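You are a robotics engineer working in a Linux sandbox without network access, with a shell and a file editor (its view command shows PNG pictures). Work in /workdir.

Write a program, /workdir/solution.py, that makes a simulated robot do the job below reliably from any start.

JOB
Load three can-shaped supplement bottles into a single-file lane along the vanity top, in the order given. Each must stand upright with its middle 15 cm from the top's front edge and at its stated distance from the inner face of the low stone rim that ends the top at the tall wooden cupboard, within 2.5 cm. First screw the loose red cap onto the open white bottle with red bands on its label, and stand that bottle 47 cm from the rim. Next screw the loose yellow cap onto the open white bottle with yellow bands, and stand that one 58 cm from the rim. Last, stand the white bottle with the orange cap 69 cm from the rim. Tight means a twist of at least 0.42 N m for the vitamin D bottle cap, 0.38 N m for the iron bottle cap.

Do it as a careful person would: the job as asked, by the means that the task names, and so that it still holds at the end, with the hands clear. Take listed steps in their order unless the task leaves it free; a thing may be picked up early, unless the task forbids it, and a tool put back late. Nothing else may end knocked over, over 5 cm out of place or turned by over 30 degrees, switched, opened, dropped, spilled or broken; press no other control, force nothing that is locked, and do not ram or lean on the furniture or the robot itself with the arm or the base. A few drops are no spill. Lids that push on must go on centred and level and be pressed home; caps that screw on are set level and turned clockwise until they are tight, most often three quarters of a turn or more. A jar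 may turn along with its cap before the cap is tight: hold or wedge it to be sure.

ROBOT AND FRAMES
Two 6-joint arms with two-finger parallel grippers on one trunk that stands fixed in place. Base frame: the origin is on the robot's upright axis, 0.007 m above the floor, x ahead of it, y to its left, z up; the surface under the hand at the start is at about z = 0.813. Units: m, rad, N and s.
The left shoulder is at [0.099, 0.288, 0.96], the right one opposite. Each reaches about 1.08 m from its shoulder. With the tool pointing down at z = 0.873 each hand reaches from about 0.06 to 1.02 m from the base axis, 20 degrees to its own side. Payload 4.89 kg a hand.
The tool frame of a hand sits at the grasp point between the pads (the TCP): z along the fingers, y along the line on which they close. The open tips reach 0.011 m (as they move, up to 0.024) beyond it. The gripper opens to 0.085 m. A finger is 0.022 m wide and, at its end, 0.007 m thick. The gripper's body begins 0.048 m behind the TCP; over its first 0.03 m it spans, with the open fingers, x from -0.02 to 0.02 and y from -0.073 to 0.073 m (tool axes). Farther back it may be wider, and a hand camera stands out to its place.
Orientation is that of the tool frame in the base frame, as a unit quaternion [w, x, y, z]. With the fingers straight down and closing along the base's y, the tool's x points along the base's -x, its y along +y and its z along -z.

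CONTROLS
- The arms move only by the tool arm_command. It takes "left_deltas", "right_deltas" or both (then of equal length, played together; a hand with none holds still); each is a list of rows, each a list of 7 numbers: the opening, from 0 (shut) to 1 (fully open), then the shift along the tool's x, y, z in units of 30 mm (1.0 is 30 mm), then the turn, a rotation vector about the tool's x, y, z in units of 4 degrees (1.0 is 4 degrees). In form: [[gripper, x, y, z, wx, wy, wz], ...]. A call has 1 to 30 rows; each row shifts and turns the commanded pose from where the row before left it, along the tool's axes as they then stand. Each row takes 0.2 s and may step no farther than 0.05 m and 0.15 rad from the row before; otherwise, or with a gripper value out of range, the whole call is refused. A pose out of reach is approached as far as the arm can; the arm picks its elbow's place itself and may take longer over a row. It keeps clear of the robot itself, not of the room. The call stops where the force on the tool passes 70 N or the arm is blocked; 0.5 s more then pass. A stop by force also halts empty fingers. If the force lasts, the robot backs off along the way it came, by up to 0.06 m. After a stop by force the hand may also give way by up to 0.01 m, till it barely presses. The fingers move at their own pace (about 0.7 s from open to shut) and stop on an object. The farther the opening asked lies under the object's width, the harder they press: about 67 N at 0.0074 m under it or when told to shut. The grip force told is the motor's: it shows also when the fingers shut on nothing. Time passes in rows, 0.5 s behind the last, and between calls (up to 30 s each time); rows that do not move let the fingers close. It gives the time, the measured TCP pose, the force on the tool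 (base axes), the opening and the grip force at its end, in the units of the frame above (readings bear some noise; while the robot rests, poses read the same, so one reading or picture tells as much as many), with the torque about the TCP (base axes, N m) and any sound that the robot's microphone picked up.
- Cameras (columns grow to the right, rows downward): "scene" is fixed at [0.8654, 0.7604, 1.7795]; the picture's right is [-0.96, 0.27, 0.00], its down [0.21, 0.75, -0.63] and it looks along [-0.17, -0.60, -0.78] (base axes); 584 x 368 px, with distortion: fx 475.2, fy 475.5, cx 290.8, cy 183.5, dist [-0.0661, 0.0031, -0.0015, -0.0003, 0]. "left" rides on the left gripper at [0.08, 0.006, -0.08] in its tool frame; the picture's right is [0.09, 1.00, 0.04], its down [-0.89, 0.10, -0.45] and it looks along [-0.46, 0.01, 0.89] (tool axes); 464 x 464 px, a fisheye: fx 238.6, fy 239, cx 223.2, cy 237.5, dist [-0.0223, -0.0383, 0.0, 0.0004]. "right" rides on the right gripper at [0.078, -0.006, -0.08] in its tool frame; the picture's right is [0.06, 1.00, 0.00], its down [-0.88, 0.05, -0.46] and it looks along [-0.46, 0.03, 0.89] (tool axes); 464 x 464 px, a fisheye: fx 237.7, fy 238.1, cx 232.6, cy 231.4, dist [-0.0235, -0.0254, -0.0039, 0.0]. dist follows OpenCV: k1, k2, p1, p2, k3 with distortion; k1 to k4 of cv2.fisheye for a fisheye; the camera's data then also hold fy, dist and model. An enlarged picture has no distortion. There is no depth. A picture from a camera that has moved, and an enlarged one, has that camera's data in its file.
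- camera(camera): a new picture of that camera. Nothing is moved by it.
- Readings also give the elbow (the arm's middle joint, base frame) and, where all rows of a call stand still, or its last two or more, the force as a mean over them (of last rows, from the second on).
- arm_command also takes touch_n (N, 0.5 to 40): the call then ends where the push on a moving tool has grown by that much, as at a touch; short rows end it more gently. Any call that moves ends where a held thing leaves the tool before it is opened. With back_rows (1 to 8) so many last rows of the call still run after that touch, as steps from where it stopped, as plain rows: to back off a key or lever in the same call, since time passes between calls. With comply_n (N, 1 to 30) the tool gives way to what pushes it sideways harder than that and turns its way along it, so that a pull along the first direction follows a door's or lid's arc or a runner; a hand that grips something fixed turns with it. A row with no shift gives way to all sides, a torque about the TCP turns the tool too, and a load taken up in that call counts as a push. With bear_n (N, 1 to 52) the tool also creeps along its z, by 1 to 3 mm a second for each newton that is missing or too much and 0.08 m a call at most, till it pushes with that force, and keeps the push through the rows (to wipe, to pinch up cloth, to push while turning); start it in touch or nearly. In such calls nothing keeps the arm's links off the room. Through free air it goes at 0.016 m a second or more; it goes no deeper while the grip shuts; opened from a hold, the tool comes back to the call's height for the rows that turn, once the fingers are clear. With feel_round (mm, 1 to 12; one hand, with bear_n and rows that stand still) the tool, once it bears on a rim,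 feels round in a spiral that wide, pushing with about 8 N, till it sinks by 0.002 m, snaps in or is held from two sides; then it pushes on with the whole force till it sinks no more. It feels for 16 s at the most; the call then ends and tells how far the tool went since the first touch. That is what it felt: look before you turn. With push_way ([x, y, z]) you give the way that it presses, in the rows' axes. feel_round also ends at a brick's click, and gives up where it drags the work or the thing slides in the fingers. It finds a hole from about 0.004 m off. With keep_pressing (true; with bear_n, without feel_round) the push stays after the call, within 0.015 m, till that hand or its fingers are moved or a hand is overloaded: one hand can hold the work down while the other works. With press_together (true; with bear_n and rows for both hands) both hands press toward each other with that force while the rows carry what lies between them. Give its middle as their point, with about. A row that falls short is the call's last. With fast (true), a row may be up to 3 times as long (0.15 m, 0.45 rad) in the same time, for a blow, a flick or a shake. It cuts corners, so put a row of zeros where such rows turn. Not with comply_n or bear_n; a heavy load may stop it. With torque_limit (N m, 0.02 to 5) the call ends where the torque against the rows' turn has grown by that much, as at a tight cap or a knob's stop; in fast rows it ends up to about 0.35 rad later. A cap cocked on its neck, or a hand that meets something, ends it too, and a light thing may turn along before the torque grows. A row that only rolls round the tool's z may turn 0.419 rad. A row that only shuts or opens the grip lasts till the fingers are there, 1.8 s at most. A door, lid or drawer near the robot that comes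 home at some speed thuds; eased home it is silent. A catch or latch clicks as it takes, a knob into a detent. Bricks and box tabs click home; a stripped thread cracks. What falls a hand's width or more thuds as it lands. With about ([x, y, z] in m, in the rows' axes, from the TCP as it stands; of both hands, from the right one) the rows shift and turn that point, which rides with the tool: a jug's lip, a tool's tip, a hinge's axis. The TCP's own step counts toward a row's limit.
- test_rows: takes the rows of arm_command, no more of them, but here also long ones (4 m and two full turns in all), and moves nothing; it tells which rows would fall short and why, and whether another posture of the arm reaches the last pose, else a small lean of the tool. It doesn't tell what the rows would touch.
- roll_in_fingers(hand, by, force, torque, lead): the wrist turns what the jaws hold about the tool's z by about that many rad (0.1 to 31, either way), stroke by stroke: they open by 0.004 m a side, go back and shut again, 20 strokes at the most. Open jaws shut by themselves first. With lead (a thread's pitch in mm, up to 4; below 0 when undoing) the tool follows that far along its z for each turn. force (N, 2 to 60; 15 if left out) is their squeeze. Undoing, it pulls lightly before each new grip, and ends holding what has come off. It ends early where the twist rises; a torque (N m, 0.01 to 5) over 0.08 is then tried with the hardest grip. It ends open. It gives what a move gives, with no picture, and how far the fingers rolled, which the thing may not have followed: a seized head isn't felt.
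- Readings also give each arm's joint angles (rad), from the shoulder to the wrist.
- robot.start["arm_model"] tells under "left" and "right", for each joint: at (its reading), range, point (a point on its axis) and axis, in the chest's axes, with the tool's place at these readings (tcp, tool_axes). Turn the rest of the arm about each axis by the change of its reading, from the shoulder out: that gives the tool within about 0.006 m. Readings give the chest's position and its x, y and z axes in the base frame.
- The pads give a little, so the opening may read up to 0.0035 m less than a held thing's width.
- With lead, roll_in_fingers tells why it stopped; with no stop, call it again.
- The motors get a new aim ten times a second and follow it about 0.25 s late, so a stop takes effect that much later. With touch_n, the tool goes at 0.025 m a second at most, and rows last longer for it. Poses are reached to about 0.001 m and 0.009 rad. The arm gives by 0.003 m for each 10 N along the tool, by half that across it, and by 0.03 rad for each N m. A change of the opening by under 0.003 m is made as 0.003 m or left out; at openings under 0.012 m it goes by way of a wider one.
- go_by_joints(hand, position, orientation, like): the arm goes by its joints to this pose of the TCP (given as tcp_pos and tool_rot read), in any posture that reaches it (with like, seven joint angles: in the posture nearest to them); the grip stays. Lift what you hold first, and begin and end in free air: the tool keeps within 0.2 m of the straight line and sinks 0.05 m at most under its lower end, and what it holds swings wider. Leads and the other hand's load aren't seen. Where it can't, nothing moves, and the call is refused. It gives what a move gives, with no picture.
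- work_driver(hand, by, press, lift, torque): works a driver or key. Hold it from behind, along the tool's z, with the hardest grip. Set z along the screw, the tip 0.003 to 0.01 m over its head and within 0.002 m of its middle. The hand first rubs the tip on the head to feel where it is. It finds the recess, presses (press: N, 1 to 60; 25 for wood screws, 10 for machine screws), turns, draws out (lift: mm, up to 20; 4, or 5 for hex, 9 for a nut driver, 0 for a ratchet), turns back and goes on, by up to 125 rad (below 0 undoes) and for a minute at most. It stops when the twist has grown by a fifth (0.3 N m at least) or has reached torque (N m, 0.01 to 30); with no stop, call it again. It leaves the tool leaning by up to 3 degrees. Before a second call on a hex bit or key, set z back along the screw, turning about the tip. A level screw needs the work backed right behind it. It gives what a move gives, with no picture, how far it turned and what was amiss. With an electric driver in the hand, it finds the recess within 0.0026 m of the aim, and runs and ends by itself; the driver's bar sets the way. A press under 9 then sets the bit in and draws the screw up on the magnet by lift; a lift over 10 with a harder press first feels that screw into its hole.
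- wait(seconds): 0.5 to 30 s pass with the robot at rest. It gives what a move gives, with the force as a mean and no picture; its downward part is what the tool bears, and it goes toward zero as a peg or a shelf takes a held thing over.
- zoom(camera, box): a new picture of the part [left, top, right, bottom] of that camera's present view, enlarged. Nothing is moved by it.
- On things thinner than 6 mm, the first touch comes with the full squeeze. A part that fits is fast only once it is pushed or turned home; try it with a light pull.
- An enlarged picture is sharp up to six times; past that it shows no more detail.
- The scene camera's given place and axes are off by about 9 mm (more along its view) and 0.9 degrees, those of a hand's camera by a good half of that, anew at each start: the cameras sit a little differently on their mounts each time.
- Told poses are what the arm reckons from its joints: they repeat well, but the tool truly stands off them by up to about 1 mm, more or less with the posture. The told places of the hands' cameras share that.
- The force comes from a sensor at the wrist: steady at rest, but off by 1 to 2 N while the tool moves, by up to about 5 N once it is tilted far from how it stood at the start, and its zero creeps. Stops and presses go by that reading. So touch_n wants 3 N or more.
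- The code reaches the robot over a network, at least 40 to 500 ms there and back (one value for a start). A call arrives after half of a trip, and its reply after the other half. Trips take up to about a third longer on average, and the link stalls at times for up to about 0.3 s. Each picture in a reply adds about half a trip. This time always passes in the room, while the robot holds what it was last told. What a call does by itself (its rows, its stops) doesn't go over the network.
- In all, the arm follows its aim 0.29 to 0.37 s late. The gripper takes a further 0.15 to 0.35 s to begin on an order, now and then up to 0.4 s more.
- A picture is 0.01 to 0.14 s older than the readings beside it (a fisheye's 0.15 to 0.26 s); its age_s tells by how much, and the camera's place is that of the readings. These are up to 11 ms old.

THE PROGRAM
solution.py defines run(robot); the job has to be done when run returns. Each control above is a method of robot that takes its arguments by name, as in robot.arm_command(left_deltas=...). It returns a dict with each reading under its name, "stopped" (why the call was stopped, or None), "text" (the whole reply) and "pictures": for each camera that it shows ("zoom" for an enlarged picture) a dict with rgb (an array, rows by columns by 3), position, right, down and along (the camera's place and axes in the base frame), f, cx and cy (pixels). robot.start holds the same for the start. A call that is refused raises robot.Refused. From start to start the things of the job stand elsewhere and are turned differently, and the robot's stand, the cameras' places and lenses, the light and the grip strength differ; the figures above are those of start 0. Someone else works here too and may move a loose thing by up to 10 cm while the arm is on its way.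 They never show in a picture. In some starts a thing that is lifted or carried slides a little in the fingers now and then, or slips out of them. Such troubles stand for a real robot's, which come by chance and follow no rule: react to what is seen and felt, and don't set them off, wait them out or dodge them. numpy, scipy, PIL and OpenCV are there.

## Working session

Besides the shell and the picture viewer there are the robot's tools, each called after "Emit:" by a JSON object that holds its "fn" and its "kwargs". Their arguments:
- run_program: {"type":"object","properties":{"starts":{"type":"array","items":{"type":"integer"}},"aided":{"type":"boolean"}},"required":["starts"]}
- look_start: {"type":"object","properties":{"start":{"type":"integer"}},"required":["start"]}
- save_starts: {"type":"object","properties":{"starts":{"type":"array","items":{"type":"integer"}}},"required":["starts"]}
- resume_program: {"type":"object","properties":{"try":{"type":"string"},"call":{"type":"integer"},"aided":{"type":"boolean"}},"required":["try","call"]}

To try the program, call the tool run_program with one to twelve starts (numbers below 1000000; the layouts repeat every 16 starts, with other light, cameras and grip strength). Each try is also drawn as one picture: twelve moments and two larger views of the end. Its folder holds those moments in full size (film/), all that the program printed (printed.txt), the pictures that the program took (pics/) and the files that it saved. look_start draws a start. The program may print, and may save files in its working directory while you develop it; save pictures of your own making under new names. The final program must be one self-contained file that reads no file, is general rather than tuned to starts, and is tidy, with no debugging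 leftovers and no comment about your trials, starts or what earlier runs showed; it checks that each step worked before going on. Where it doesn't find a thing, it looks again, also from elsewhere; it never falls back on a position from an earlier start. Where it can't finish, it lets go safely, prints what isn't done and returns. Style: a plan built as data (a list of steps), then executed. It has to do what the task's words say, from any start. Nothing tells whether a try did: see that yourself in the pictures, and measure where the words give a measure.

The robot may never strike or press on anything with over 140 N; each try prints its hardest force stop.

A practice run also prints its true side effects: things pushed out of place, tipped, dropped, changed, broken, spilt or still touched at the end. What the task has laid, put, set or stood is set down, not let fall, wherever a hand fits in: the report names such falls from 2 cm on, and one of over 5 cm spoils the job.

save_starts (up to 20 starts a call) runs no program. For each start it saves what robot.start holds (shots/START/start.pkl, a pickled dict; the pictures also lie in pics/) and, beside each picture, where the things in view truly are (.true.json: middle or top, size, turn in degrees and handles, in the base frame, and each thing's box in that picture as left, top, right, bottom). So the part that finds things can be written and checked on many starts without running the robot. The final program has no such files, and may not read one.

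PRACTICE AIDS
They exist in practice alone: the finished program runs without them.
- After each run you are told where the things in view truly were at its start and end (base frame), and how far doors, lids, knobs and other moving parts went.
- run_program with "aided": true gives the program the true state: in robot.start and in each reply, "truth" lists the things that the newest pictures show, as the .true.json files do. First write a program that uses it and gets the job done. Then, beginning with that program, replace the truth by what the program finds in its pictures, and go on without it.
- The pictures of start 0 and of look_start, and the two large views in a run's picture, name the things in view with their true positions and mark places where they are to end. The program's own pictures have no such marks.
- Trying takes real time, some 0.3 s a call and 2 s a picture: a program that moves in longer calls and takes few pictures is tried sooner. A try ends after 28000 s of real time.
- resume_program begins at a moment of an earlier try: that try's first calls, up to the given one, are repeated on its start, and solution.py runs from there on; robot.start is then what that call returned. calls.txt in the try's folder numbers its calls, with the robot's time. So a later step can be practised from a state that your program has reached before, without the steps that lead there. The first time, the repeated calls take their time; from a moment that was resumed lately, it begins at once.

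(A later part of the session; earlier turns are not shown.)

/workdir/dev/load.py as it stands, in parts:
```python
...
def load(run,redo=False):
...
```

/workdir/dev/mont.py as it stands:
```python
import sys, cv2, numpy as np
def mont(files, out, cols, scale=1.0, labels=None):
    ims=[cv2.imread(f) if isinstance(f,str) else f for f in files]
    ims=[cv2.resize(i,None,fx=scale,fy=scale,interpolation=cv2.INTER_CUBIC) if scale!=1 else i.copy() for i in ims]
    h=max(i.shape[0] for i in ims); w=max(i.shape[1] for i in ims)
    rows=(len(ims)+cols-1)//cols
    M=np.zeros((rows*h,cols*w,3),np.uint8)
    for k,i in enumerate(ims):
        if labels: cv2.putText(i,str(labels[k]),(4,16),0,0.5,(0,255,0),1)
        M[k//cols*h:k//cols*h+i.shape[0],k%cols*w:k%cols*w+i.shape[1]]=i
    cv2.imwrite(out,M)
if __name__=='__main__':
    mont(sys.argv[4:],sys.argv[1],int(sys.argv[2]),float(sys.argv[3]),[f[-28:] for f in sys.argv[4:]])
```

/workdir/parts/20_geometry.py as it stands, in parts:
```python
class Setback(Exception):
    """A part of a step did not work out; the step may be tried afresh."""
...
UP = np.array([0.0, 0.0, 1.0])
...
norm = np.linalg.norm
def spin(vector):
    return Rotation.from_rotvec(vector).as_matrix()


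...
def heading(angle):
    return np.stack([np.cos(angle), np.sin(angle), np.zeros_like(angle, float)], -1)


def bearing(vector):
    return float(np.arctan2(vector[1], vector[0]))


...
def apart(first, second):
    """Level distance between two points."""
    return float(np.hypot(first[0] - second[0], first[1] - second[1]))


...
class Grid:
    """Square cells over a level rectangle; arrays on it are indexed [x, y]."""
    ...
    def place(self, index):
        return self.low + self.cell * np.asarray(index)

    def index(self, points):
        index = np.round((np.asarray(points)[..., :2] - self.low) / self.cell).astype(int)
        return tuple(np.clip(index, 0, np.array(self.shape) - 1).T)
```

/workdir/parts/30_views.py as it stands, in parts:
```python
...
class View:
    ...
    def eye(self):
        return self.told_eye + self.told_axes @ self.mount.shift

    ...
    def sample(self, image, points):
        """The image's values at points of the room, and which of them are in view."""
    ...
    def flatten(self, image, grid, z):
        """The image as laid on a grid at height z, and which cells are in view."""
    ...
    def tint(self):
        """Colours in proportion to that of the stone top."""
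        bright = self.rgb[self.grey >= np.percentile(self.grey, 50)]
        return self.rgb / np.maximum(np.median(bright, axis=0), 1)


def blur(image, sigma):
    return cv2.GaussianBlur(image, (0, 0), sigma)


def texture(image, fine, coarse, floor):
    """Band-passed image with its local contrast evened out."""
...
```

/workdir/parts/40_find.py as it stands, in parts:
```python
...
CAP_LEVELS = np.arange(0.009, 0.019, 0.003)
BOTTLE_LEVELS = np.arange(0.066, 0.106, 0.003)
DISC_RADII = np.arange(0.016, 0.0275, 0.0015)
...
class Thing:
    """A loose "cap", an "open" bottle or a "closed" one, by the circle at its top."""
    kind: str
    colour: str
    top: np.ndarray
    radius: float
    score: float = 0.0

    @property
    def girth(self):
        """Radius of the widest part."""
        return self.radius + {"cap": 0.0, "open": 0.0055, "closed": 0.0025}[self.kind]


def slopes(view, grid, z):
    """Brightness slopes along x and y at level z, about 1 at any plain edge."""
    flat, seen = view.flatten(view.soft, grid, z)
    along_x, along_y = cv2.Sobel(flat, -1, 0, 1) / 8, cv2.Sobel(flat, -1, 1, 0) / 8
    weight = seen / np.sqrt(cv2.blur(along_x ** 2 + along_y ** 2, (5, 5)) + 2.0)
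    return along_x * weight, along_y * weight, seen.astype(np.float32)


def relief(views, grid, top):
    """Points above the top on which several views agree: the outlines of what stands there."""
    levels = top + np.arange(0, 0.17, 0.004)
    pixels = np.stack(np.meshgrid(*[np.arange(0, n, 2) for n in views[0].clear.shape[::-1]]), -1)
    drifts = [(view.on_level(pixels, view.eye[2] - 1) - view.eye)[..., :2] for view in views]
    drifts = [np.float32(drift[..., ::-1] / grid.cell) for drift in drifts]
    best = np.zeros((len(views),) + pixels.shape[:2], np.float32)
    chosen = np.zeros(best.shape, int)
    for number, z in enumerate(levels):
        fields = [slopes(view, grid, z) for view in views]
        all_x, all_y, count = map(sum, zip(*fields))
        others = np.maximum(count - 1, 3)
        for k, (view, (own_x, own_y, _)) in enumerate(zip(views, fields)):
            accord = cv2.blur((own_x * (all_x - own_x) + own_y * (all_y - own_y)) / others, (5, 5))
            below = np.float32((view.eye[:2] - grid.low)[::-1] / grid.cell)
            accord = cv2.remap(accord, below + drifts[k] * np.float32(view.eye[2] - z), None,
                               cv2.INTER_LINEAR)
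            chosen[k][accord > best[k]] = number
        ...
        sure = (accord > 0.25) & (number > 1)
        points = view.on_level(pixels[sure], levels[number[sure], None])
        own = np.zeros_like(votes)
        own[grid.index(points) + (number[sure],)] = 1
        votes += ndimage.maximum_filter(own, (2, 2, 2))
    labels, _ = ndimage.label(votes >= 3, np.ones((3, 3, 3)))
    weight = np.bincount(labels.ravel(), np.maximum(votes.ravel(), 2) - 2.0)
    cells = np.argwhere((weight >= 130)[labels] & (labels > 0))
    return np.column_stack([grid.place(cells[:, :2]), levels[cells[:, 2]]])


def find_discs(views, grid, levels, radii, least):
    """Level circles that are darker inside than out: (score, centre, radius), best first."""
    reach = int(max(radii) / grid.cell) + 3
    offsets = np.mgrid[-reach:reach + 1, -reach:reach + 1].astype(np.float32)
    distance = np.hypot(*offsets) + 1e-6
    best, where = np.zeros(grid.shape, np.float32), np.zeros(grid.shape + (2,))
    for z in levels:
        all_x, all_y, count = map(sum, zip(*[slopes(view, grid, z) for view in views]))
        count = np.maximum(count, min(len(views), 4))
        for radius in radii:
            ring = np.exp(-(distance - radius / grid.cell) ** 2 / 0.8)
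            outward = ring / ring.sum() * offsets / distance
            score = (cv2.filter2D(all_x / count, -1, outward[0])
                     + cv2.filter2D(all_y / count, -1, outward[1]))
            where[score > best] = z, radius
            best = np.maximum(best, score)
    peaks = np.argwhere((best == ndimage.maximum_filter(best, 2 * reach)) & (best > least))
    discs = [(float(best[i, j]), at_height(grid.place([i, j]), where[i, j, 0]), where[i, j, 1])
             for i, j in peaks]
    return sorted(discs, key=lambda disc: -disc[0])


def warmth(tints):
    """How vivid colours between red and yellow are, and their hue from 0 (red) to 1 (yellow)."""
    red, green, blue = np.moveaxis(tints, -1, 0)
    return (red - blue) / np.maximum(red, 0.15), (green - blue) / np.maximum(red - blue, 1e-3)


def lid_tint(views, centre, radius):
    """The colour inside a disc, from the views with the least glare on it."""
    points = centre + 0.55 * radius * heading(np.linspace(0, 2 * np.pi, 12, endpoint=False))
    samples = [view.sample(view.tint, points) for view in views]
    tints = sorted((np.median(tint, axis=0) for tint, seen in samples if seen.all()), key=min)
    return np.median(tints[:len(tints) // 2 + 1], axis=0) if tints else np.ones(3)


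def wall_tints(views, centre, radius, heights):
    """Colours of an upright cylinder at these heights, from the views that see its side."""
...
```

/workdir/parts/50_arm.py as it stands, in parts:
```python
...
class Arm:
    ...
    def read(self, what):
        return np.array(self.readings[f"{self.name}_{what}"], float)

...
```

View /workdir/view/b.png

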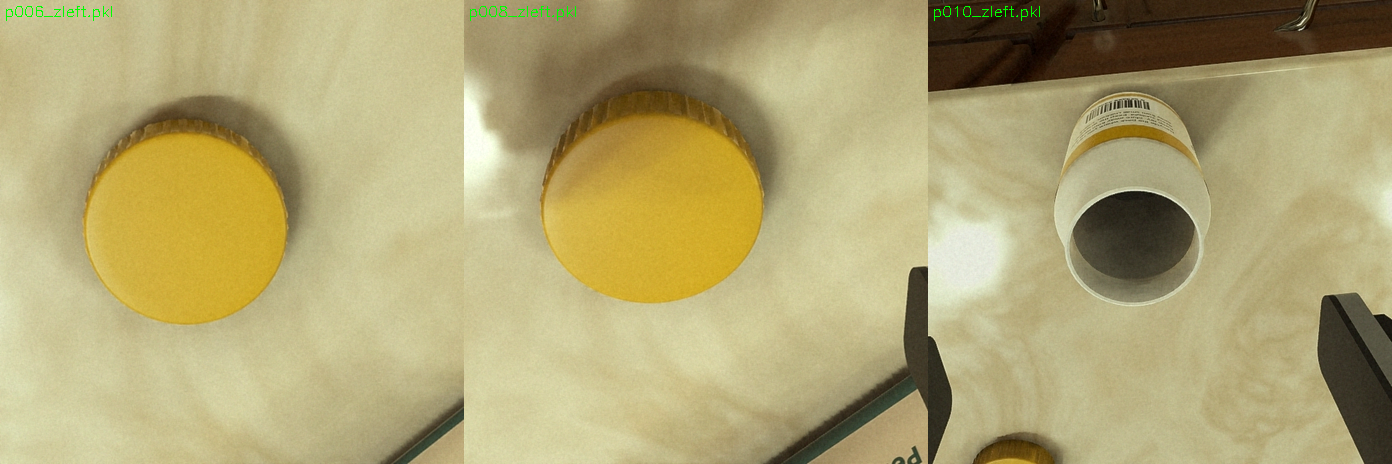

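```bash
cd /workdir && python - <<'E'
s=open('parts/30_views.py').read()
s=s.replace('''        return self.rgb / np.maximum(np.median(bright, axis=0), 1)
''','''        return self.rgb / np.maximum(np.median(bright, axis=0), 1)

    @cached_property
    def pale(self):
        """High on stone and white plastic, low on warm colours and in a dark mouth."""
        red, _, blue = np.moveaxis(blur(self.tint, 0.9), -1, 0)
        return 90 * (blue + 0.1) / (red + 0.1) + 75 * blue
''')
open('parts/30_views.py','w').write(s)

s=open('parts/40_find.py').read()
s=s.replace('''def slopes(view, grid, z):
    """Brightness slopes along x and y at level z, about 1 at any plain edge."""
    flat, seen = view.flatten(view.soft, grid, z)''','''def slopes(view, image, grid, z):
    """An image's slopes along x and y at level z, about 1 at any plain edge."""
    flat, seen = view.flatten(image, grid, z)''')
s=s.replace('fields = [slopes(view, grid, z) for view in views]','fields = [slopes(view, view.soft, grid, z) for view in views]')
s=s.replace('zip(*[slopes(view, grid, z) for view in views])','zip(*[slopes(view, view.pale, grid, z) for view in views])')
s=s.replace('"""Level circles that are darker inside than out: (score, centre, radius), best first."""','"""Level circles that are paler outside than in: (score, centre, radius), best first."""')
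s=s.replace('''    radius: float
    score: float = 0.0
''','''    radius: float
    skirt: float
''')
s+='''

def outline(view, thing, tilt=np.eye(3)):
    """Points round a thing's top as the view sees it, from its centre, and their outward ways."""
    outward = heading(np.linspace(0, 2 * np.pi, 64, endpoint=False)) @ tilt.T
    facing = outward @ (view.eye - thing.top) > thing.radius
    return thing.radius * outward - thing.skirt * facing[:, None] * tilt[:, 2], outward


def edge_pixels(view, thing, tilt, reach):
    """Where the outline truly lies within reach of its place; which points are seen and sharp."""
    points, outward = outline(view, thing, tilt)
    offsets = np.linspace(-reach, reach, 41)
    lines = thing.top + points[:, None] + offsets[:, None] * outward[:, None]
    values, seen = view.sample(view.pale, lines)
    step = offsets[1] - offsets[0]
    rise = ndimage.gaussian_filter1d(values, 0.0003 / step, order=1, mode="nearest") / (1000 * step)
    peak = rise.argmax(1)
    sharp = (rise.max(1) > 4) & (peak > 1) & (peak < len(offsets) - 2)
    return view.pixels(lines[np.arange(len(lines)), peak]), seen.all(1), sharp


def fit_outline(views, thing, free, leeway=0.006):
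    """Fit a thing's outline to the views.

    Each row of free is one way in which it may change: a shift, growth of the radius and
    the skirt, and a tilt. Gives the fitted thing, its tilt and the share of the outline that fits.
    """
    def changed(amounts):
        change = amounts @ free
        return replace(thing, top=thing.top + change[:3], radius=thing.radius + change[3],
                       skirt=thing.skirt + change[4]), spin(change[5:])

    def misfit(amounts, edges):
        fitted, tilt = changed(amounts)
        gaps = []
        for view, rays, drops in edges:
            centres = fitted.top - fitted.skirt * drops * tilt[:, 2] - view.eye
            hits = rays * (centres @ tilt[:, 2] / (rays @ tilt[:, 2]))[:, None]
            gaps.append((norm(hits - centres, axis=1) - fitted.radius) / norm(centres, axis=1))
        return np.concatenate(gaps + [amounts * 0.3]) / 0.002

    steps = np.arange(-leeway, leeway + 1e-6, 0.001)
    trials = np.array(list(itertools.product(steps, steps)))
    strength = np.zeros(len(trials))
    for view in views:
        points, outward = outline(view, thing)
        points = thing.top + (trials @ free[:2, :3])[:, None] + points
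        outside, seen = view.sample(view.pale, points + 0.0008 * outward)
        inside, _ = view.sample(view.pale, points - 0.0008 * outward)
        strength += (np.tanh((outside - inside) / 20) * seen).sum(1)
    amounts = np.r_[trials[strength.argmax()], np.zeros(len(free) - 2)]
    for reach in (0.004, 0.003, 0.002):
        fitted, tilt = changed(amounts)
        edges, count = [], 0
        for view in views:
            pixels, seen, sharp = edge_pixels(view, fitted, tilt, reach)
            drops = outline(view, fitted, tilt)[0] @ tilt[:, 2:] < -1e-6
            edges.append((view, view.rays(pixels[seen & sharp]), drops[seen & sharp]))
            count += seen.sum()
        fit = least_squares(misfit, amounts, args=(edges,), loss="cauchy", x_scale=0.001)
        amounts = fit.x
    return *changed(amounts), np.sum(abs(fit.fun[:-len(free)]) < 2) / max(count, 20)


SLIDING = np.eye(8)[:2]
RISING = np.eye(8)[:3]
SIZED = np.eye(8)[:4]
SIZED_ON_TOP = SIZED + np.outer([0, 0, 1, 0], np.eye(8)[4])


def name_disc(views, centre, radius, top):
    """The thing whose top a disc is, if it is one of the job's; "warm" is yellow or orange."""
    height, lid = centre[2] - top, lid_tint(views, centre, radius)
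    vivid, hue = warmth(lid)
    if height < 0.03:
        known = vivid > 0.28 and radius > 0.018
        return Thing("cap", "red" if hue < 0.4 else "yellow", centre, radius, height) if known else None
    closed = vivid > 0.28
    thing = Thing("closed" if closed else "open", "red" if hue < 0.35 else "warm", centre, radius,
                  0.012 * closed)
    walls = wall_tints(views, centre, thing.girth, top + height * np.linspace(0.4, 0.75, 15))
    if not len(walls):
        return None
    walls = np.median(walls, axis=0)
    bands, hues = warmth(walls)
    if walls.min(1).max() < 0.65:
        return None
    if closed:
        return thing
    if lid[0] < 0.7 and vivid > -0.25 and bands.max() > 0.18 and walls[-2:].min() > 0.6:
        return replace(thing, colour="red" if hues[bands.argmax()] < 0.47 else "yellow")
    return None


def find_things(views, grid, top):
    """The caps and bottles on the top, the plainest first."""
    things = []
    for levels, free in ((BOTTLE_LEVELS, SIZED), (CAP_LEVELS, SIZED_ON_TOP)):
        for _, centre, radius in find_discs(views, grid, top + levels, DISC_RADII, 0.5):
            thing = name_disc(views, centre, radius, top)
            if thing and all(apart(centre, other.top) > 0.035 for other in things):
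                thing, _, share = fit_outline(views, thing, free, 0.002)
                if share > 0.4:
                    things.append(thing)
    return things


def find_front_edge(views, grid, top):
    """A point of the top's front edge and the level way inward from it."""
    all_x, _, count = map(sum, zip(*[slopes(view, view.soft, grid, top) for view in views]))
    flats = [view.flatten(view.tint[..., 1], grid, top) for view in views]
    bright = sum(flat * seen for flat, seen in flats) / np.maximum(count, 1)
    rise = ndimage.gaussian_filter1d(bright, 4, axis=0, order=1)
    edge = np.maximum(all_x, 0) / np.maximum(count, 1) * rise * ndimage.minimum_filter(count > 0, 25)
    across, middles = grid.xy[0, ::4, 1], np.arange(grid.low[0], 0.75, 0.001)
    best = (0.0, None, None)
    for slant in np.arange(-0.35, 0.35, 0.002):
        lines = np.stack(np.broadcast_arrays(middles[:, None] + slant * across, across), -1)
        scores = edge[grid.index(lines)].mean(0)
        best = max(best, (scores.max(), middles[scores.argmax()], slant), key=lambda line: line[0])
    if best[0] < 0.01:
        raise Setback("the top's front edge was not seen")
    return np.array([best[1], 0.0, top]), heading(-np.arctan(best[2]))


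def find_rim(views, edge, inward):
    """Where the front edge meets the rim's inner face, by the dark line at the rim's foot."""
    along, offsets = np.cross(UP, inward), np.arange(-1.05, -0.35, 0.001)
    points = edge + np.arange(0.12, 0.56, 0.005)[:, None, None] * inward + offsets[:, None] * along
    lines, stone = [], []
    for view in views:
        values, seen = view.sample(view.soft, points)
        dark = ndimage.gaussian_filter1d(np.log(values + 10), 4, order=2) * 1000
        lines.append(np.median(dark * seen, axis=0))
        stone.append(np.median(warmth(view.sample(view.tint, points + 0.03 * UP)[0])[0], axis=0))
    score = np.median(lines, axis=0) * (np.median(stone, axis=0) < 0.3)
    if score.max() < 0.5:
        raise Setback("the rim at the cupboard was not seen")
    return edge + offsets[score.argmax()] * along, score
'''
open('parts/40_find.py','w').write(s)
E
cat > /tmp/t.py <<'E'
exec(open('/workdir/dev/load.py').read())
_f=fit_outline
def fit_outline(*a,**k):
    r=_f(*a,**k); print('    fit',r[0].kind,r[0].colour,np.round(r[0].top,3),'share %.2f'%r[2]); return r
for s in(5,32,2,14,9):
    V,z0,T=load(f'009_start{s}'); t=time.time(); R=V[35:]; V=V[:35]
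    g=Grid([.38,-.55],[1.2,.75],.0025)
    th=find_things(V,g,z0); print(s,z0,time.time()-t)
    for a in th:
        n=[(k,np.round((a.top-t['centre'])[:2]*1000,1)) for k,t in T.items() if 'centre' in t and apart(t['centre'],a.top)<.01][:1]
        print('  ',a.kind,a.colour,np.round(a.top-[0,0,z0],4),round(a.radius,4),n)
    t=time.time();e,i=find_front_edge(V,g,z0); c,sc=find_rim(R,e,i); al=np.cross(UP,i)
    pk=np.flatnonzero(sc==ndimage.maximum_filter1d(sc,21)); pk=pk[np.argsort(-sc[pk])][:3]
    van=[t for k,t in T.items() if 'vanity' in k]
    print('  edge',e,np.degrees(bearing(i)),'corner',c,'peaks',pk,sc[pk],'goal',c+.15*i+.47*al,time.time()-t); print(van)
E
python /tmp/t.py
```

```text
    fit open yellow [0.569 0.034 0.907] share 1.00
    fit open red [0.57  0.12  0.899] share 0.97
    fit closed warm [ 0.923 -0.12   0.896] share 0.98
    fit closed warm [ 1.147 -0.087  0.92 ] share 0.23
    fit cap yellow [0.69  0.206 0.831] share 1.00
    fit cap red [0.699 0.079 0.831] share 1.00
    fit cap yellow [1.049 0.224 0.845] share 0.58
    fit cap yellow [0.527 0.061 0.841] share 0.15
    fit cap yellow [ 1.16  -0.171  0.861] share 0.06
5 0.8192151855822161 5.038655757904053
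   open yellow [0.5692 0.0336 0.088 ] 0.0185 [('vitamin D bottle', array([ 0.2, -0.4]))]
   open red [0.5698 0.1196 0.08  ] 0.0165 [('iron bottle', array([-0.2, -0.4]))]
   closed warm [ 0.9232 -0.1196  0.0771] 0.0219 [('vitamin C bottle', array([0.2, 0.4]))]
   cap yellow [0.6904 0.2058 0.0121] 0.0239 [('vitamin D bottle cap', array([-0.6, -0.2]))]
   cap red [0.6992 0.0786 0.0117] 0.0218 [('iron bottle cap', array([-0.8, -0.4]))]
   cap yellow [1.0492 0.2239 0.0255] 0.0232 []
  edge [0.468      0.         0.81921519] -1.83283950594208 corner [ 0.44500377 -0.71863215  0.81921519] peaks [331 366 181] [ 4.033398    0.01788202 -0.        ] goal [ 0.60995934 -0.25367015  0.81921519] 0.49622678756713867
[{'name': 'middle of the vanity top', 'top': [0.815, 0.052, 0.819], 'size': [0.68, 0.67], 'yaw': -92.0}]
    fit open red [0.671 0.346 0.893] share 1.00
    fit closed warm [ 0.995 -0.028  0.891] share 1.00
    fit open yellow [0.531 0.365 0.901] share 0.98
    fit closed warm [1.189 0.096 0.904] share 0.32
    fit cap yellow [0.732 0.273 0.825] share 1.00
    fit cap red [0.734 0.141 0.825] share 1.00
    fit cap yellow [1.07  0.325 0.838] share 0.72
32 0.8129133856522631 4.351046085357666
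   open red [0.6705 0.3456 0.0796] 0.0165 [('iron bottle', array([-0.5,  0.6]))]
   closed warm [ 0.9952 -0.0281  0.0779] 0.0219 [('vitamin C bottle', array([-0.8,  0.9]))]
   open yellow [0.5312 0.3653 0.0877] 0.0187 [('vitamin D bottle', array([0.2, 0.3]))]
   cap yellow [0.7318 0.2734 0.0122] 0.0239 [('vitamin D bottle cap', array([-0.2,  0.4]))]
   cap red [0.7344 0.1414 0.0123] 0.0218 [('iron bottle cap', array([-0.6,  0.4]))]
   cap yellow [1.0702 0.3248 0.0249] 0.023 [('Wednesday lid', array([-6.8, -4.2]))]
  edge [0.533      0.         0.81291339] 6.729781961109922 corner [ 0.6121012  -0.67034916  0.81291339] peaks [375 256 409] [4.3257856  0.27375287 0.06492994] goal [ 0.70598981 -0.18600948  0.81291339] 0.44771242141723633
[{'name': 'middle of the vanity top', 'top': [0.864, 0.144, 0.813], 'size': [0.68, 0.67], 'yaw': -83.0}]
    fit open yellow [0.62  0.142 0.904] share 0.99
    fit open red [0.585 0.006 0.896] share 1.00
    fit closed warm [ 0.965 -0.213  0.894] share 1.00
    fit cap yellow [0.753 0.118 0.829] share 1.00
    fit cap red [0.75  0.015 0.829] share 1.00
    fit cap yellow [1.061 0.099 0.841] share 0.52
2 0.8166473612701166 4.110321760177612
   open yellow [0.6202 0.1417 0.0878] 0.0184 [('vitamin D bottle', array([ 0.2, -0.3]))]
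   open red [0.5854 0.0056 0.0798] 0.0167 [('iron bottle', array([-0.6, -0.4]))]
   closed warm [ 0.9652 -0.213   0.0773] 0.0221 [('vitamin C bottle', array([-0.8,  0. ]))]
   cap yellow [0.7534 0.1185 0.0122] 0.0241 [('vitamin D bottle cap', array([-0.6,  0.5]))]
   cap red [0.7501 0.0151 0.012 ] 0.0219 [('iron bottle cap', array([-0.9,  0.1]))]
   cap yellow [1.061  0.0992 0.0243] 0.0241 [('Wednesday lid', array([-4. , -2.8]))]
  edge [0.522      0.         0.81664736] -6.164052442828844 corner [ 0.43910604 -0.7675367   0.81664736] peaks [278 473   0] [ 4.3466787   0.02995479 -0.        ] goal [ 0.63870535 -0.31636034  0.81664736] 0.46163058280944824
[{'name': 'middle of the vanity top', 'top': [0.866, -0.026, 0.816], 'size': [0.68, 0.67], 'yaw': -96.0}]
    fit open yellow [0.568 0.483 0.911] share 0.99
    fit closed warm [0.988 0.017 0.901] share 0.97
    fit open red [ 0.575 -0.053  0.903] share 0.99
    fit closed warm [1.014 0.317 0.907] share 0.43
    fit cap yellow [0.718 0.317 0.836] share 1.00
    fit cap red [0.745 0.202 0.836] share 1.00
    fit cap yellow [1.06  0.348 0.844] share 0.58
14 0.8234734734915372 4.376121282577515
   open yellow [0.5682 0.4828 0.0879] 0.0184 [('vitamin D bottle', array([ 0.2, -0.2]))]
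   closed warm [0.9881 0.0166 0.0775] 0.0217 [('vitamin C bottle', array([ 0.1, -0.4]))]
   open red [ 0.5747 -0.0529  0.0799] 0.0165 [('iron bottle', array([-0.3,  0.1]))]
   closed warm [1.0138 0.3166 0.0837] 0.0218 []
   cap yellow [0.7176 0.3173 0.0121] 0.0238 [('vitamin D bottle cap', array([-0.4, -0.7]))]
   cap red [0.7449 0.2023 0.0123] 0.0216 [('iron bottle cap', array([-0.1, -0.7]))]
   cap yellow [1.0597 0.3477 0.0204] 0.0259 []
  edge [0.538      0.         0.82347347] 5.370023860360952 corner [ 0.59667932 -0.62424814  0.82347347] peaks [423 457 294] [ 4.5076904   0.06897061 -0.        ] goal [ 0.70203489 -0.14227282  0.82347347] 0.46753478050231934
[{'name': 'middle of the vanity top', 'top': [0.868, 0.185, 0.823], 'size': [0.68, 0.67], 'yaw': -85.0}]
    fit open red [0.602 0.24  0.896] share 1.00
    fit open yellow [0.6   0.33  0.904] share 0.99
    fit closed warm [ 0.925 -0.203  0.894] share 1.00
    fit closed warm [ 1.167 -0.188  0.912] share 0.42
    fit cap yellow [0.729 0.143 0.828] share 1.00
    fit cap red [0.724 0.036 0.828] share 1.00
9 0.8162398555060992 4.254975318908691
   open red [0.6024 0.2397 0.0799] 0.0167 [('iron bottle', array([0.4, 0.7]))]
   open yellow [0.6001 0.3296 0.0879] 0.0187 [('vitamin D bottle', array([0.1, 0.6]))]
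   closed warm [ 0.9249 -0.2026  0.0775] 0.0221 [('vitamin C bottle', array([-0.1, -0.6]))]
   closed warm [ 1.1673 -0.1879  0.0962] 0.014 []
   cap yellow [0.7293 0.1432 0.012 ] 0.0241 [('vitamin D bottle cap', array([0.3, 0.2]))]
   cap red [0.7243 0.0362 0.012 ] 0.0219 [('iron bottle cap', array([0.3, 0.2]))]
  edge [0.495      0.         0.81623986] -6.842773412630966 corner [ 0.40576023 -0.74366475  0.81623986] peaks [301 620 161] [ 3.9025974  0.        -0.       ] goal [ 0.61069001 -0.29488442  0.81623986] 0.4605231285095215
[{'name': 'middle of the vanity top', 'top': [0.841, -0.008, 0.816], 'size': [0.68, 0.67], 'yaw': -97.0}]
```

```bash
cd /workdir && cat > /tmp/t.py <<'E'
exec(open('/workdir/dev/load.py').read())
import inspect
src=open('/workdir/parts/40_find.py').read()
src=src[src.index('def relief'):src.index('def find_discs')].replace('    return np.column_stack','    return labels,weight,best,chosen,levels,votes\n    return np.column_stack')
exec(src)
for s in(5,32,2,14,9):
    V,z0,T=load(f'009_start{s}'); V=V[:35]
    g=Grid([.38,-.55],[1.2,.75],.0025)
    labels,weight,best,chosen,levels,votes=relief(V,g,z0)
    print(s)
    for k,sl in enumerate(ndimage.find_objects(labels),1):
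        if not 130<=weight[k]<2500: continue
        c=np.argwhere(labels[sl]==k)+[x.start for x in sl]; P=np.column_stack([g.place(c[:,:2]),levels[c[:,2]]])
        m=P.mean(0)
        if m[0]>1.05 or m[1]<-.4: continue
        thr=0;n=0
        for v,b,ch in zip(V,best,chosen):
            im=cv2.resize(((b>.25)&(ch<=1)).astype(np.float32),v.clear.shape[::-1],interpolation=cv2.INTER_NEAREST)
            val,seen=v.sample(im,P[:3000]); thr+=(val*seen).mean(); n+=seen.mean()
        nm=[k2 for k2,t in T.items() if 'centre' in t and apart(t['centre'],m)<.04][:1]
        print('  ',np.round(m-[0,0,z0],3),int(weight[k]),'maxv',votes[tuple(c.T)].max(),'views %.0f thr %.1f'%(n,thr),nm)
E
python /tmp/t.py
```

```text
5
   [0.468 0.349 0.048] 193 maxv 5 views 5 thr 0.7 []
   [ 0.492 -0.324  0.098] 783 maxv 6 views 6 thr 0.2 ['cough syrup cap']
   [ 0.487 -0.288  0.012] 350 maxv 8 views 8 thr 3.8 ['cough syrup cap']
   [0.504 0.08  0.012] 275 maxv 8 views 10 thr 4.4 []
   [0.516 0.149 0.012] 255 maxv 7 views 9 thr 4.7 []
   [0.52  0.045 0.015] 393 maxv 8 views 9 thr 3.3 []
   [0.56  0.14  0.058] 182 maxv 5 views 8 thr 1.0 ['iron bottle']
   [0.584 0.11  0.055] 788 maxv 7 views 11 thr 0.7 ['iron bottle']
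   [0.58  0.06  0.054] 388 maxv 6 views 11 thr 0.5 ['vitamin D bottle']
   [ 0.709 -0.159  0.01 ] 546 maxv 8 views 15 thr 9.7 ['softgel blister']
   [0.757 0.742 0.026] 285 maxv 5 views 4 thr 0.3 []
   [ 0.781 -0.065  0.01 ] 246 maxv 6 views 17 thr 10.7 []
   [0.774 0.622 0.013] 137 maxv 5 views 5 thr 1.7 ['scale tare button']
   [0.79  0.702 0.02 ] 900 maxv 4 views 3 thr 0.0 []
   [0.814 0.526 0.087] 1063 maxv 5 views 4 thr 0.3 ['tumbler']
   [0.791 0.647 0.02 ] 376 maxv 5 views 4 thr 0.0 ['scale tare button']
   [0.821 0.53  0.012] 2148 maxv 10 views 8 thr 2.0 ['tumbler']
   [0.816 0.572 0.01 ] 185 maxv 5 views 5 thr 1.2 ['tumbler']
   [0.858 0.55  0.013] 443 maxv 7 views 7 thr 0.7 ['tumbler']
   [0.895 0.478 0.011] 1392 maxv 7 views 6 thr 2.4 []
   [0.894 0.158 0.01 ] 169 maxv 7 views 16 thr 13.2 []
   [ 0.919 -0.178  0.012] 351 maxv 9 views 13 thr 5.5 []
   [0.949 0.159 0.013] 265 maxv 8 views 13 thr 9.6 []
   [ 0.956 -0.236  0.017] 2013 maxv 10 views 11 thr 4.1 []
   [0.961 0.617 0.015] 133 maxv 3 views 3 thr 0.1 []
   [ 0.969 -0.233  0.064] 1721 maxv 9 views 9 thr 0.4 []
   [ 0.969 -0.237  0.11 ] 425 maxv 6 views 7 thr 1.4 []
   [1.016 0.022 0.015] 333 maxv 7 views 10 thr 2.7 []
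   [ 1.009 -0.235  0.013] 150 maxv 7 views 10 thr 4.3 []
   [ 1.031 -0.05   0.013] 159 maxv 6 views 11 thr 2.0 []
32
   [0.471 0.147 0.058] 158 maxv 5 views 5 thr 0.0 []
   [ 0.496 -0.128  0.155] 204 maxv 4 views 3 thr 0.7 []
   [ 0.519 -0.284  0.15 ] 130 maxv 4 views 4 thr 0.2 []
   [ 0.557 -0.09   0.118] 166 maxv 6 views 7 thr 2.3 []
   [ 0.588 -0.257  0.01 ] 207 maxv 7 views 11 thr 4.5 ['cough syrup cap']
   [ 0.6   -0.337  0.022] 181 maxv 6 views 9 thr 1.9 []
   [ 0.61  -0.278  0.101] 1262 maxv 9 views 9 thr 0.9 ['cough syrup cap']
   [0.653 0.354 0.014] 2372 maxv 10 views 11 thr 2.4 ['iron bottle']
   [0.646 0.743 0.044] 224 maxv 4 views 4 thr 0.0 []
   [0.693 0.332 0.016] 1467 maxv 9 views 12 thr 2.1 ['iron bottle']
   [0.664 0.419 0.159] 130 maxv 5 views 5 thr 1.2 []
   [0.676 0.746 0.021] 179 maxv 4 views 4 thr 0.2 []
   [0.702 0.706 0.014] 168 maxv 5 views 5 thr 1.0 ['scale tare button']
   [0.72  0.73  0.021] 137 maxv 5 views 5 thr 0.0 ['scale tare button']
   [0.789 0.628 0.01 ] 625 maxv 6 views 5 thr 1.3 ['tumbler']
   [0.782 0.598 0.098] 235 maxv 4 views 3 thr 0.1 ['tumbler']
   [0.83  0.562 0.011] 327 maxv 6 views 5 thr 1.9 ['teaspoon']
   [ 0.859 -0.151  0.01 ] 218 maxv 8 views 14 thr 6.3 ['green medicine carton']
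   [0.879 0.046 0.01 ] 1196 maxv 12 views 16 thr 7.7 []
   [0.887 0.452 0.014] 197 maxv 4 views 10 thr 0.0 []
   [0.925 0.407 0.047] 1905 maxv 7 views 6 thr 0.0 ['tape cover']
   [ 0.921 -0.31   0.07 ] 210 maxv 6 views 8 thr 1.7 []
   [0.924 0.487 0.024] 139 maxv 4 views 5 thr 1.9 []
   [ 0.945 -0.336  0.063] 201 maxv 6 views 7 thr 2.2 []
   [ 0.959 -0.388  0.07 ] 714 maxv 6 views 5 thr 1.6 []
   [1.022 0.228 0.049] 918 maxv 4 views 8 thr 0.7 []
   [0.972 0.16  0.012] 169 maxv 6 views 14 thr 1.9 []
   [ 1.042 -0.111  0.011] 290 maxv 7 views 10 thr 7.5 []
2
   [0.476 0.236 0.138] 149 maxv 3 views 3 thr 0.0 []
   [0.482 0.313 0.115] 167 maxv 4 views 4 thr 0.0 []
   [0.491 0.586 0.071] 179 maxv 3 views 4 thr 0.0 []
   [0.497 0.476 0.055] 333 maxv 6 views 8 thr 0.0 []
   [ 0.518 -0.381  0.099] 327 maxv 4 views 4 thr 0.0 ['cough syrup cap']
   [ 0.512 -0.354  0.029] 143 maxv 6 views 7 thr 1.4 ['cough syrup cap']
   [ 0.521 -0.348  0.011] 160 maxv 7 views 8 thr 5.8 ['cough syrup cap']
   [ 0.533 -0.359  0.085] 184 maxv 5 views 5 thr 0.3 ['cough syrup cap']
   [0.532 0.515 0.135] 241 maxv 5 views 4 thr 0.9 []
   [0.54  0.375 0.073] 225 maxv 6 views 9 thr 2.7 []
   [0.55  0.006 0.015] 225 maxv 6 views 11 thr 3.1 ['iron bottle']
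   [0.574 0.058 0.013] 1282 maxv 11 views 12 thr 5.1 []
   [0.59 0.03 0.01] 151 maxv 6 views 13 thr 1.3 ['iron bottle']
   [0.605 0.159 0.067] 642 maxv 9 views 9 thr 1.4 ['vitamin D bottle']
   [0.598 0.149 0.036] 167 maxv 5 views 9 thr 0.5 ['vitamin D bottle']
   [0.864 0.466 0.09 ] 1845 maxv 6 views 5 thr 0.6 ['tumbler']
   [ 0.859 -0.142  0.012] 1305 maxv 13 views 16 thr 7.2 ['softgel blister']
   [0.865 0.48  0.011] 1498 maxv 9 views 8 thr 2.4 ['tumbler']
   [0.869 0.548 0.018] 279 maxv 7 views 6 thr 1.6 ['scale tare button']
   [0.89  0.455 0.027] 157 maxv 5 views 6 thr 0.5 ['tumbler']
   [0.889 0.565 0.021] 225 maxv 6 views 4 thr 0.0 ['scale tare button']
   [0.937 0.359 0.011] 410 maxv 7 views 7 thr 2.9 ['teaspoon']
   [0.984 0.338 0.014] 1247 maxv 6 views 6 thr 1.5 []
   [ 0.992 -0.018  0.022] 134 maxv 5 views 10 thr 0.7 []
   [ 1.003 -0.301  0.02 ] 673 maxv 7 views 7 thr 1.4 []
   [ 1.001 -0.304  0.057] 526 maxv 6 views 6 thr 0.3 []
   [ 1.005 -0.306  0.083] 283 maxv 5 views 5 thr 0.2 []
   [ 1.005 -0.303  0.104] 257 maxv 5 views 5 thr 0.7 []
   [ 1.022 -0.004  0.012] 329 maxv 7 views 9 thr 0.9 []
14
   [0.465 0.137 0.048] 400 maxv 4 views 4 thr 0.0 []
   [ 0.489 -0.19   0.068] 142 maxv 4 views 6 thr 0.0 []
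   [0.519 0.496 0.014] 179 maxv 6 views 7 thr 3.2 []
   [ 0.523 -0.28   0.152] 245 maxv 4 views 4 thr 0.5 []
   [ 0.529 -0.076  0.048] 151 maxv 6 views 8 thr 2.0 []
   [0.544 0.448 0.027] 246 maxv 7 views 9 thr 4.0 []
   [0.54  0.474 0.011] 181 maxv 4 views 9 thr 0.5 ['vitamin D bottle']
   [0.587 0.472 0.015] 2155 maxv 8 views 9 thr 1.8 ['vitamin D bottle']
   [ 0.579 -0.21   0.013] 556 maxv 6 views 11 thr 3.1 ['cough syrup cap']
   [ 0.611 -0.334  0.032] 2146 maxv 8 views 9 thr 1.0 ['cream carton scrap']
   [ 0.61  -0.212  0.101] 963 maxv 9 views 9 thr 0.9 ['cough syrup cap']
   [ 0.629 -0.259  0.013] 323 maxv 5 views 11 thr 1.7 ['antacid flip lid']
   [ 0.66  -0.242  0.046] 2282 maxv 8 views 11 thr 1.5 ['antacid flip lid']
   [ 0.654 -0.235  0.085] 288 maxv 6 views 10 thr 0.6 ['antacid flip lid']
   [ 0.694 -0.361  0.033] 1481 maxv 10 views 9 thr 0.1 []
   [ 0.683 -0.245  0.079] 172 maxv 7 views 10 thr 1.6 ['antacid flip lid']
   [ 0.729 -0.299  0.028] 1982 maxv 9 views 11 thr 1.0 []
   [ 0.712 -0.261  0.017] 489 maxv 9 views 14 thr 6.5 []
   [ 0.731 -0.117  0.012] 160 maxv 7 views 13 thr 9.9 []
   [0.765 0.564 0.014] 182 maxv 6 views 8 thr 5.5 []
   [ 0.843 -0.145  0.011] 192 maxv 7 views 15 thr 11.4 []
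   [0.921 0.041 0.011] 790 maxv 11 views 13 thr 6.9 []
   [0.904 0.162 0.016] 131 maxv 6 views 13 thr 10.2 []
   [0.927 0.438 0.047] 1407 maxv 5 views 5 thr 0.0 ['tape cover']
   [ 0.926 -0.28   0.01 ] 139 maxv 6 views 11 thr 5.4 []
   [0.934 0.218 0.01 ] 134 maxv 6 views 12 thr 7.4 []
   [ 0.953 -0.363  0.072] 304 maxv 5 views 5 thr 1.6 []
   [0.95  0.184 0.057] 160 maxv 5 views 8 thr 2.3 []
   [0.955 0.262 0.011] 356 maxv 7 views 10 thr 4.6 []
   [0.966 0.235 0.018] 226 maxv 5 views 10 thr 4.6 []
   [0.99  0.427 0.021] 297 maxv 3 views 4 thr 0.5 []
   [1.016 0.372 0.011] 212 maxv 5 views 4 thr 0.9 ['Monday lid']
9
   [0.449 0.087 0.047] 193 maxv 4 views 4 thr 0.0 []
   [0.475 0.298 0.079] 250 maxv 4 views 4 thr 0.0 []
   [ 0.485 -0.323  0.011] 212 maxv 8 views 8 thr 4.6 ['cough syrup cap']
   [ 0.493 -0.354  0.099] 1036 maxv 6 views 5 thr 0.1 ['cough syrup cap']
   [0.522 0.52  0.12 ] 242 maxv 5 views 5 thr 1.2 []
   [0.625 0.235 0.058] 192 maxv 6 views 11 thr 0.7 ['iron bottle']
   [0.775 0.747 0.014] 144 maxv 4 views 4 thr 0.1 []
   [0.805 0.515 0.011] 260 maxv 6 views 7 thr 5.2 []
   [ 0.823 -0.074  0.155] 132 maxv 5 views 6 thr 1.1 []
   [ 0.83  -0.148  0.011] 194 maxv 6 views 15 thr 7.9 []
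   [0.852 0.459 0.011] 2243 maxv 9 views 9 thr 2.5 ['tumbler']
   [ 0.857 -0.168  0.011] 245 maxv 11 views 14 thr 6.9 []
   [0.899 0.445 0.01 ] 494 maxv 7 views 7 thr 1.2 ['tumbler']
   [0.939 0.407 0.012] 1336 maxv 7 views 5 thr 1.5 ['teaspoon']
   [0.924 0.101 0.014] 286 maxv 7 views 12 thr 8.3 []
   [ 0.948 -0.011  0.068] 203 maxv 4 views 7 thr 1.4 []
   [0.974 0.284 0.021] 818 maxv 6 views 8 thr 1.3 []
   [ 0.977 -0.303  0.026] 955 maxv 7 views 7 thr 0.8 []
   [ 0.977 -0.301  0.062] 588 maxv 7 views 6 thr 0.5 []
   [ 0.979 -0.303  0.098] 806 maxv 6 views 5 thr 0.3 []
   [1.001 0.017 0.037] 140 maxv 4 views 8 thr 0.9 []
   [1.009 0.079 0.01 ] 148 maxv 6 views 10 thr 3.8 []
   [1.03  0.006 0.013] 187 maxv 5 views 8 thr 1.7 []
   [ 1.041 -0.322  0.013] 152 maxv 5 views 7 thr 4.7 []
```

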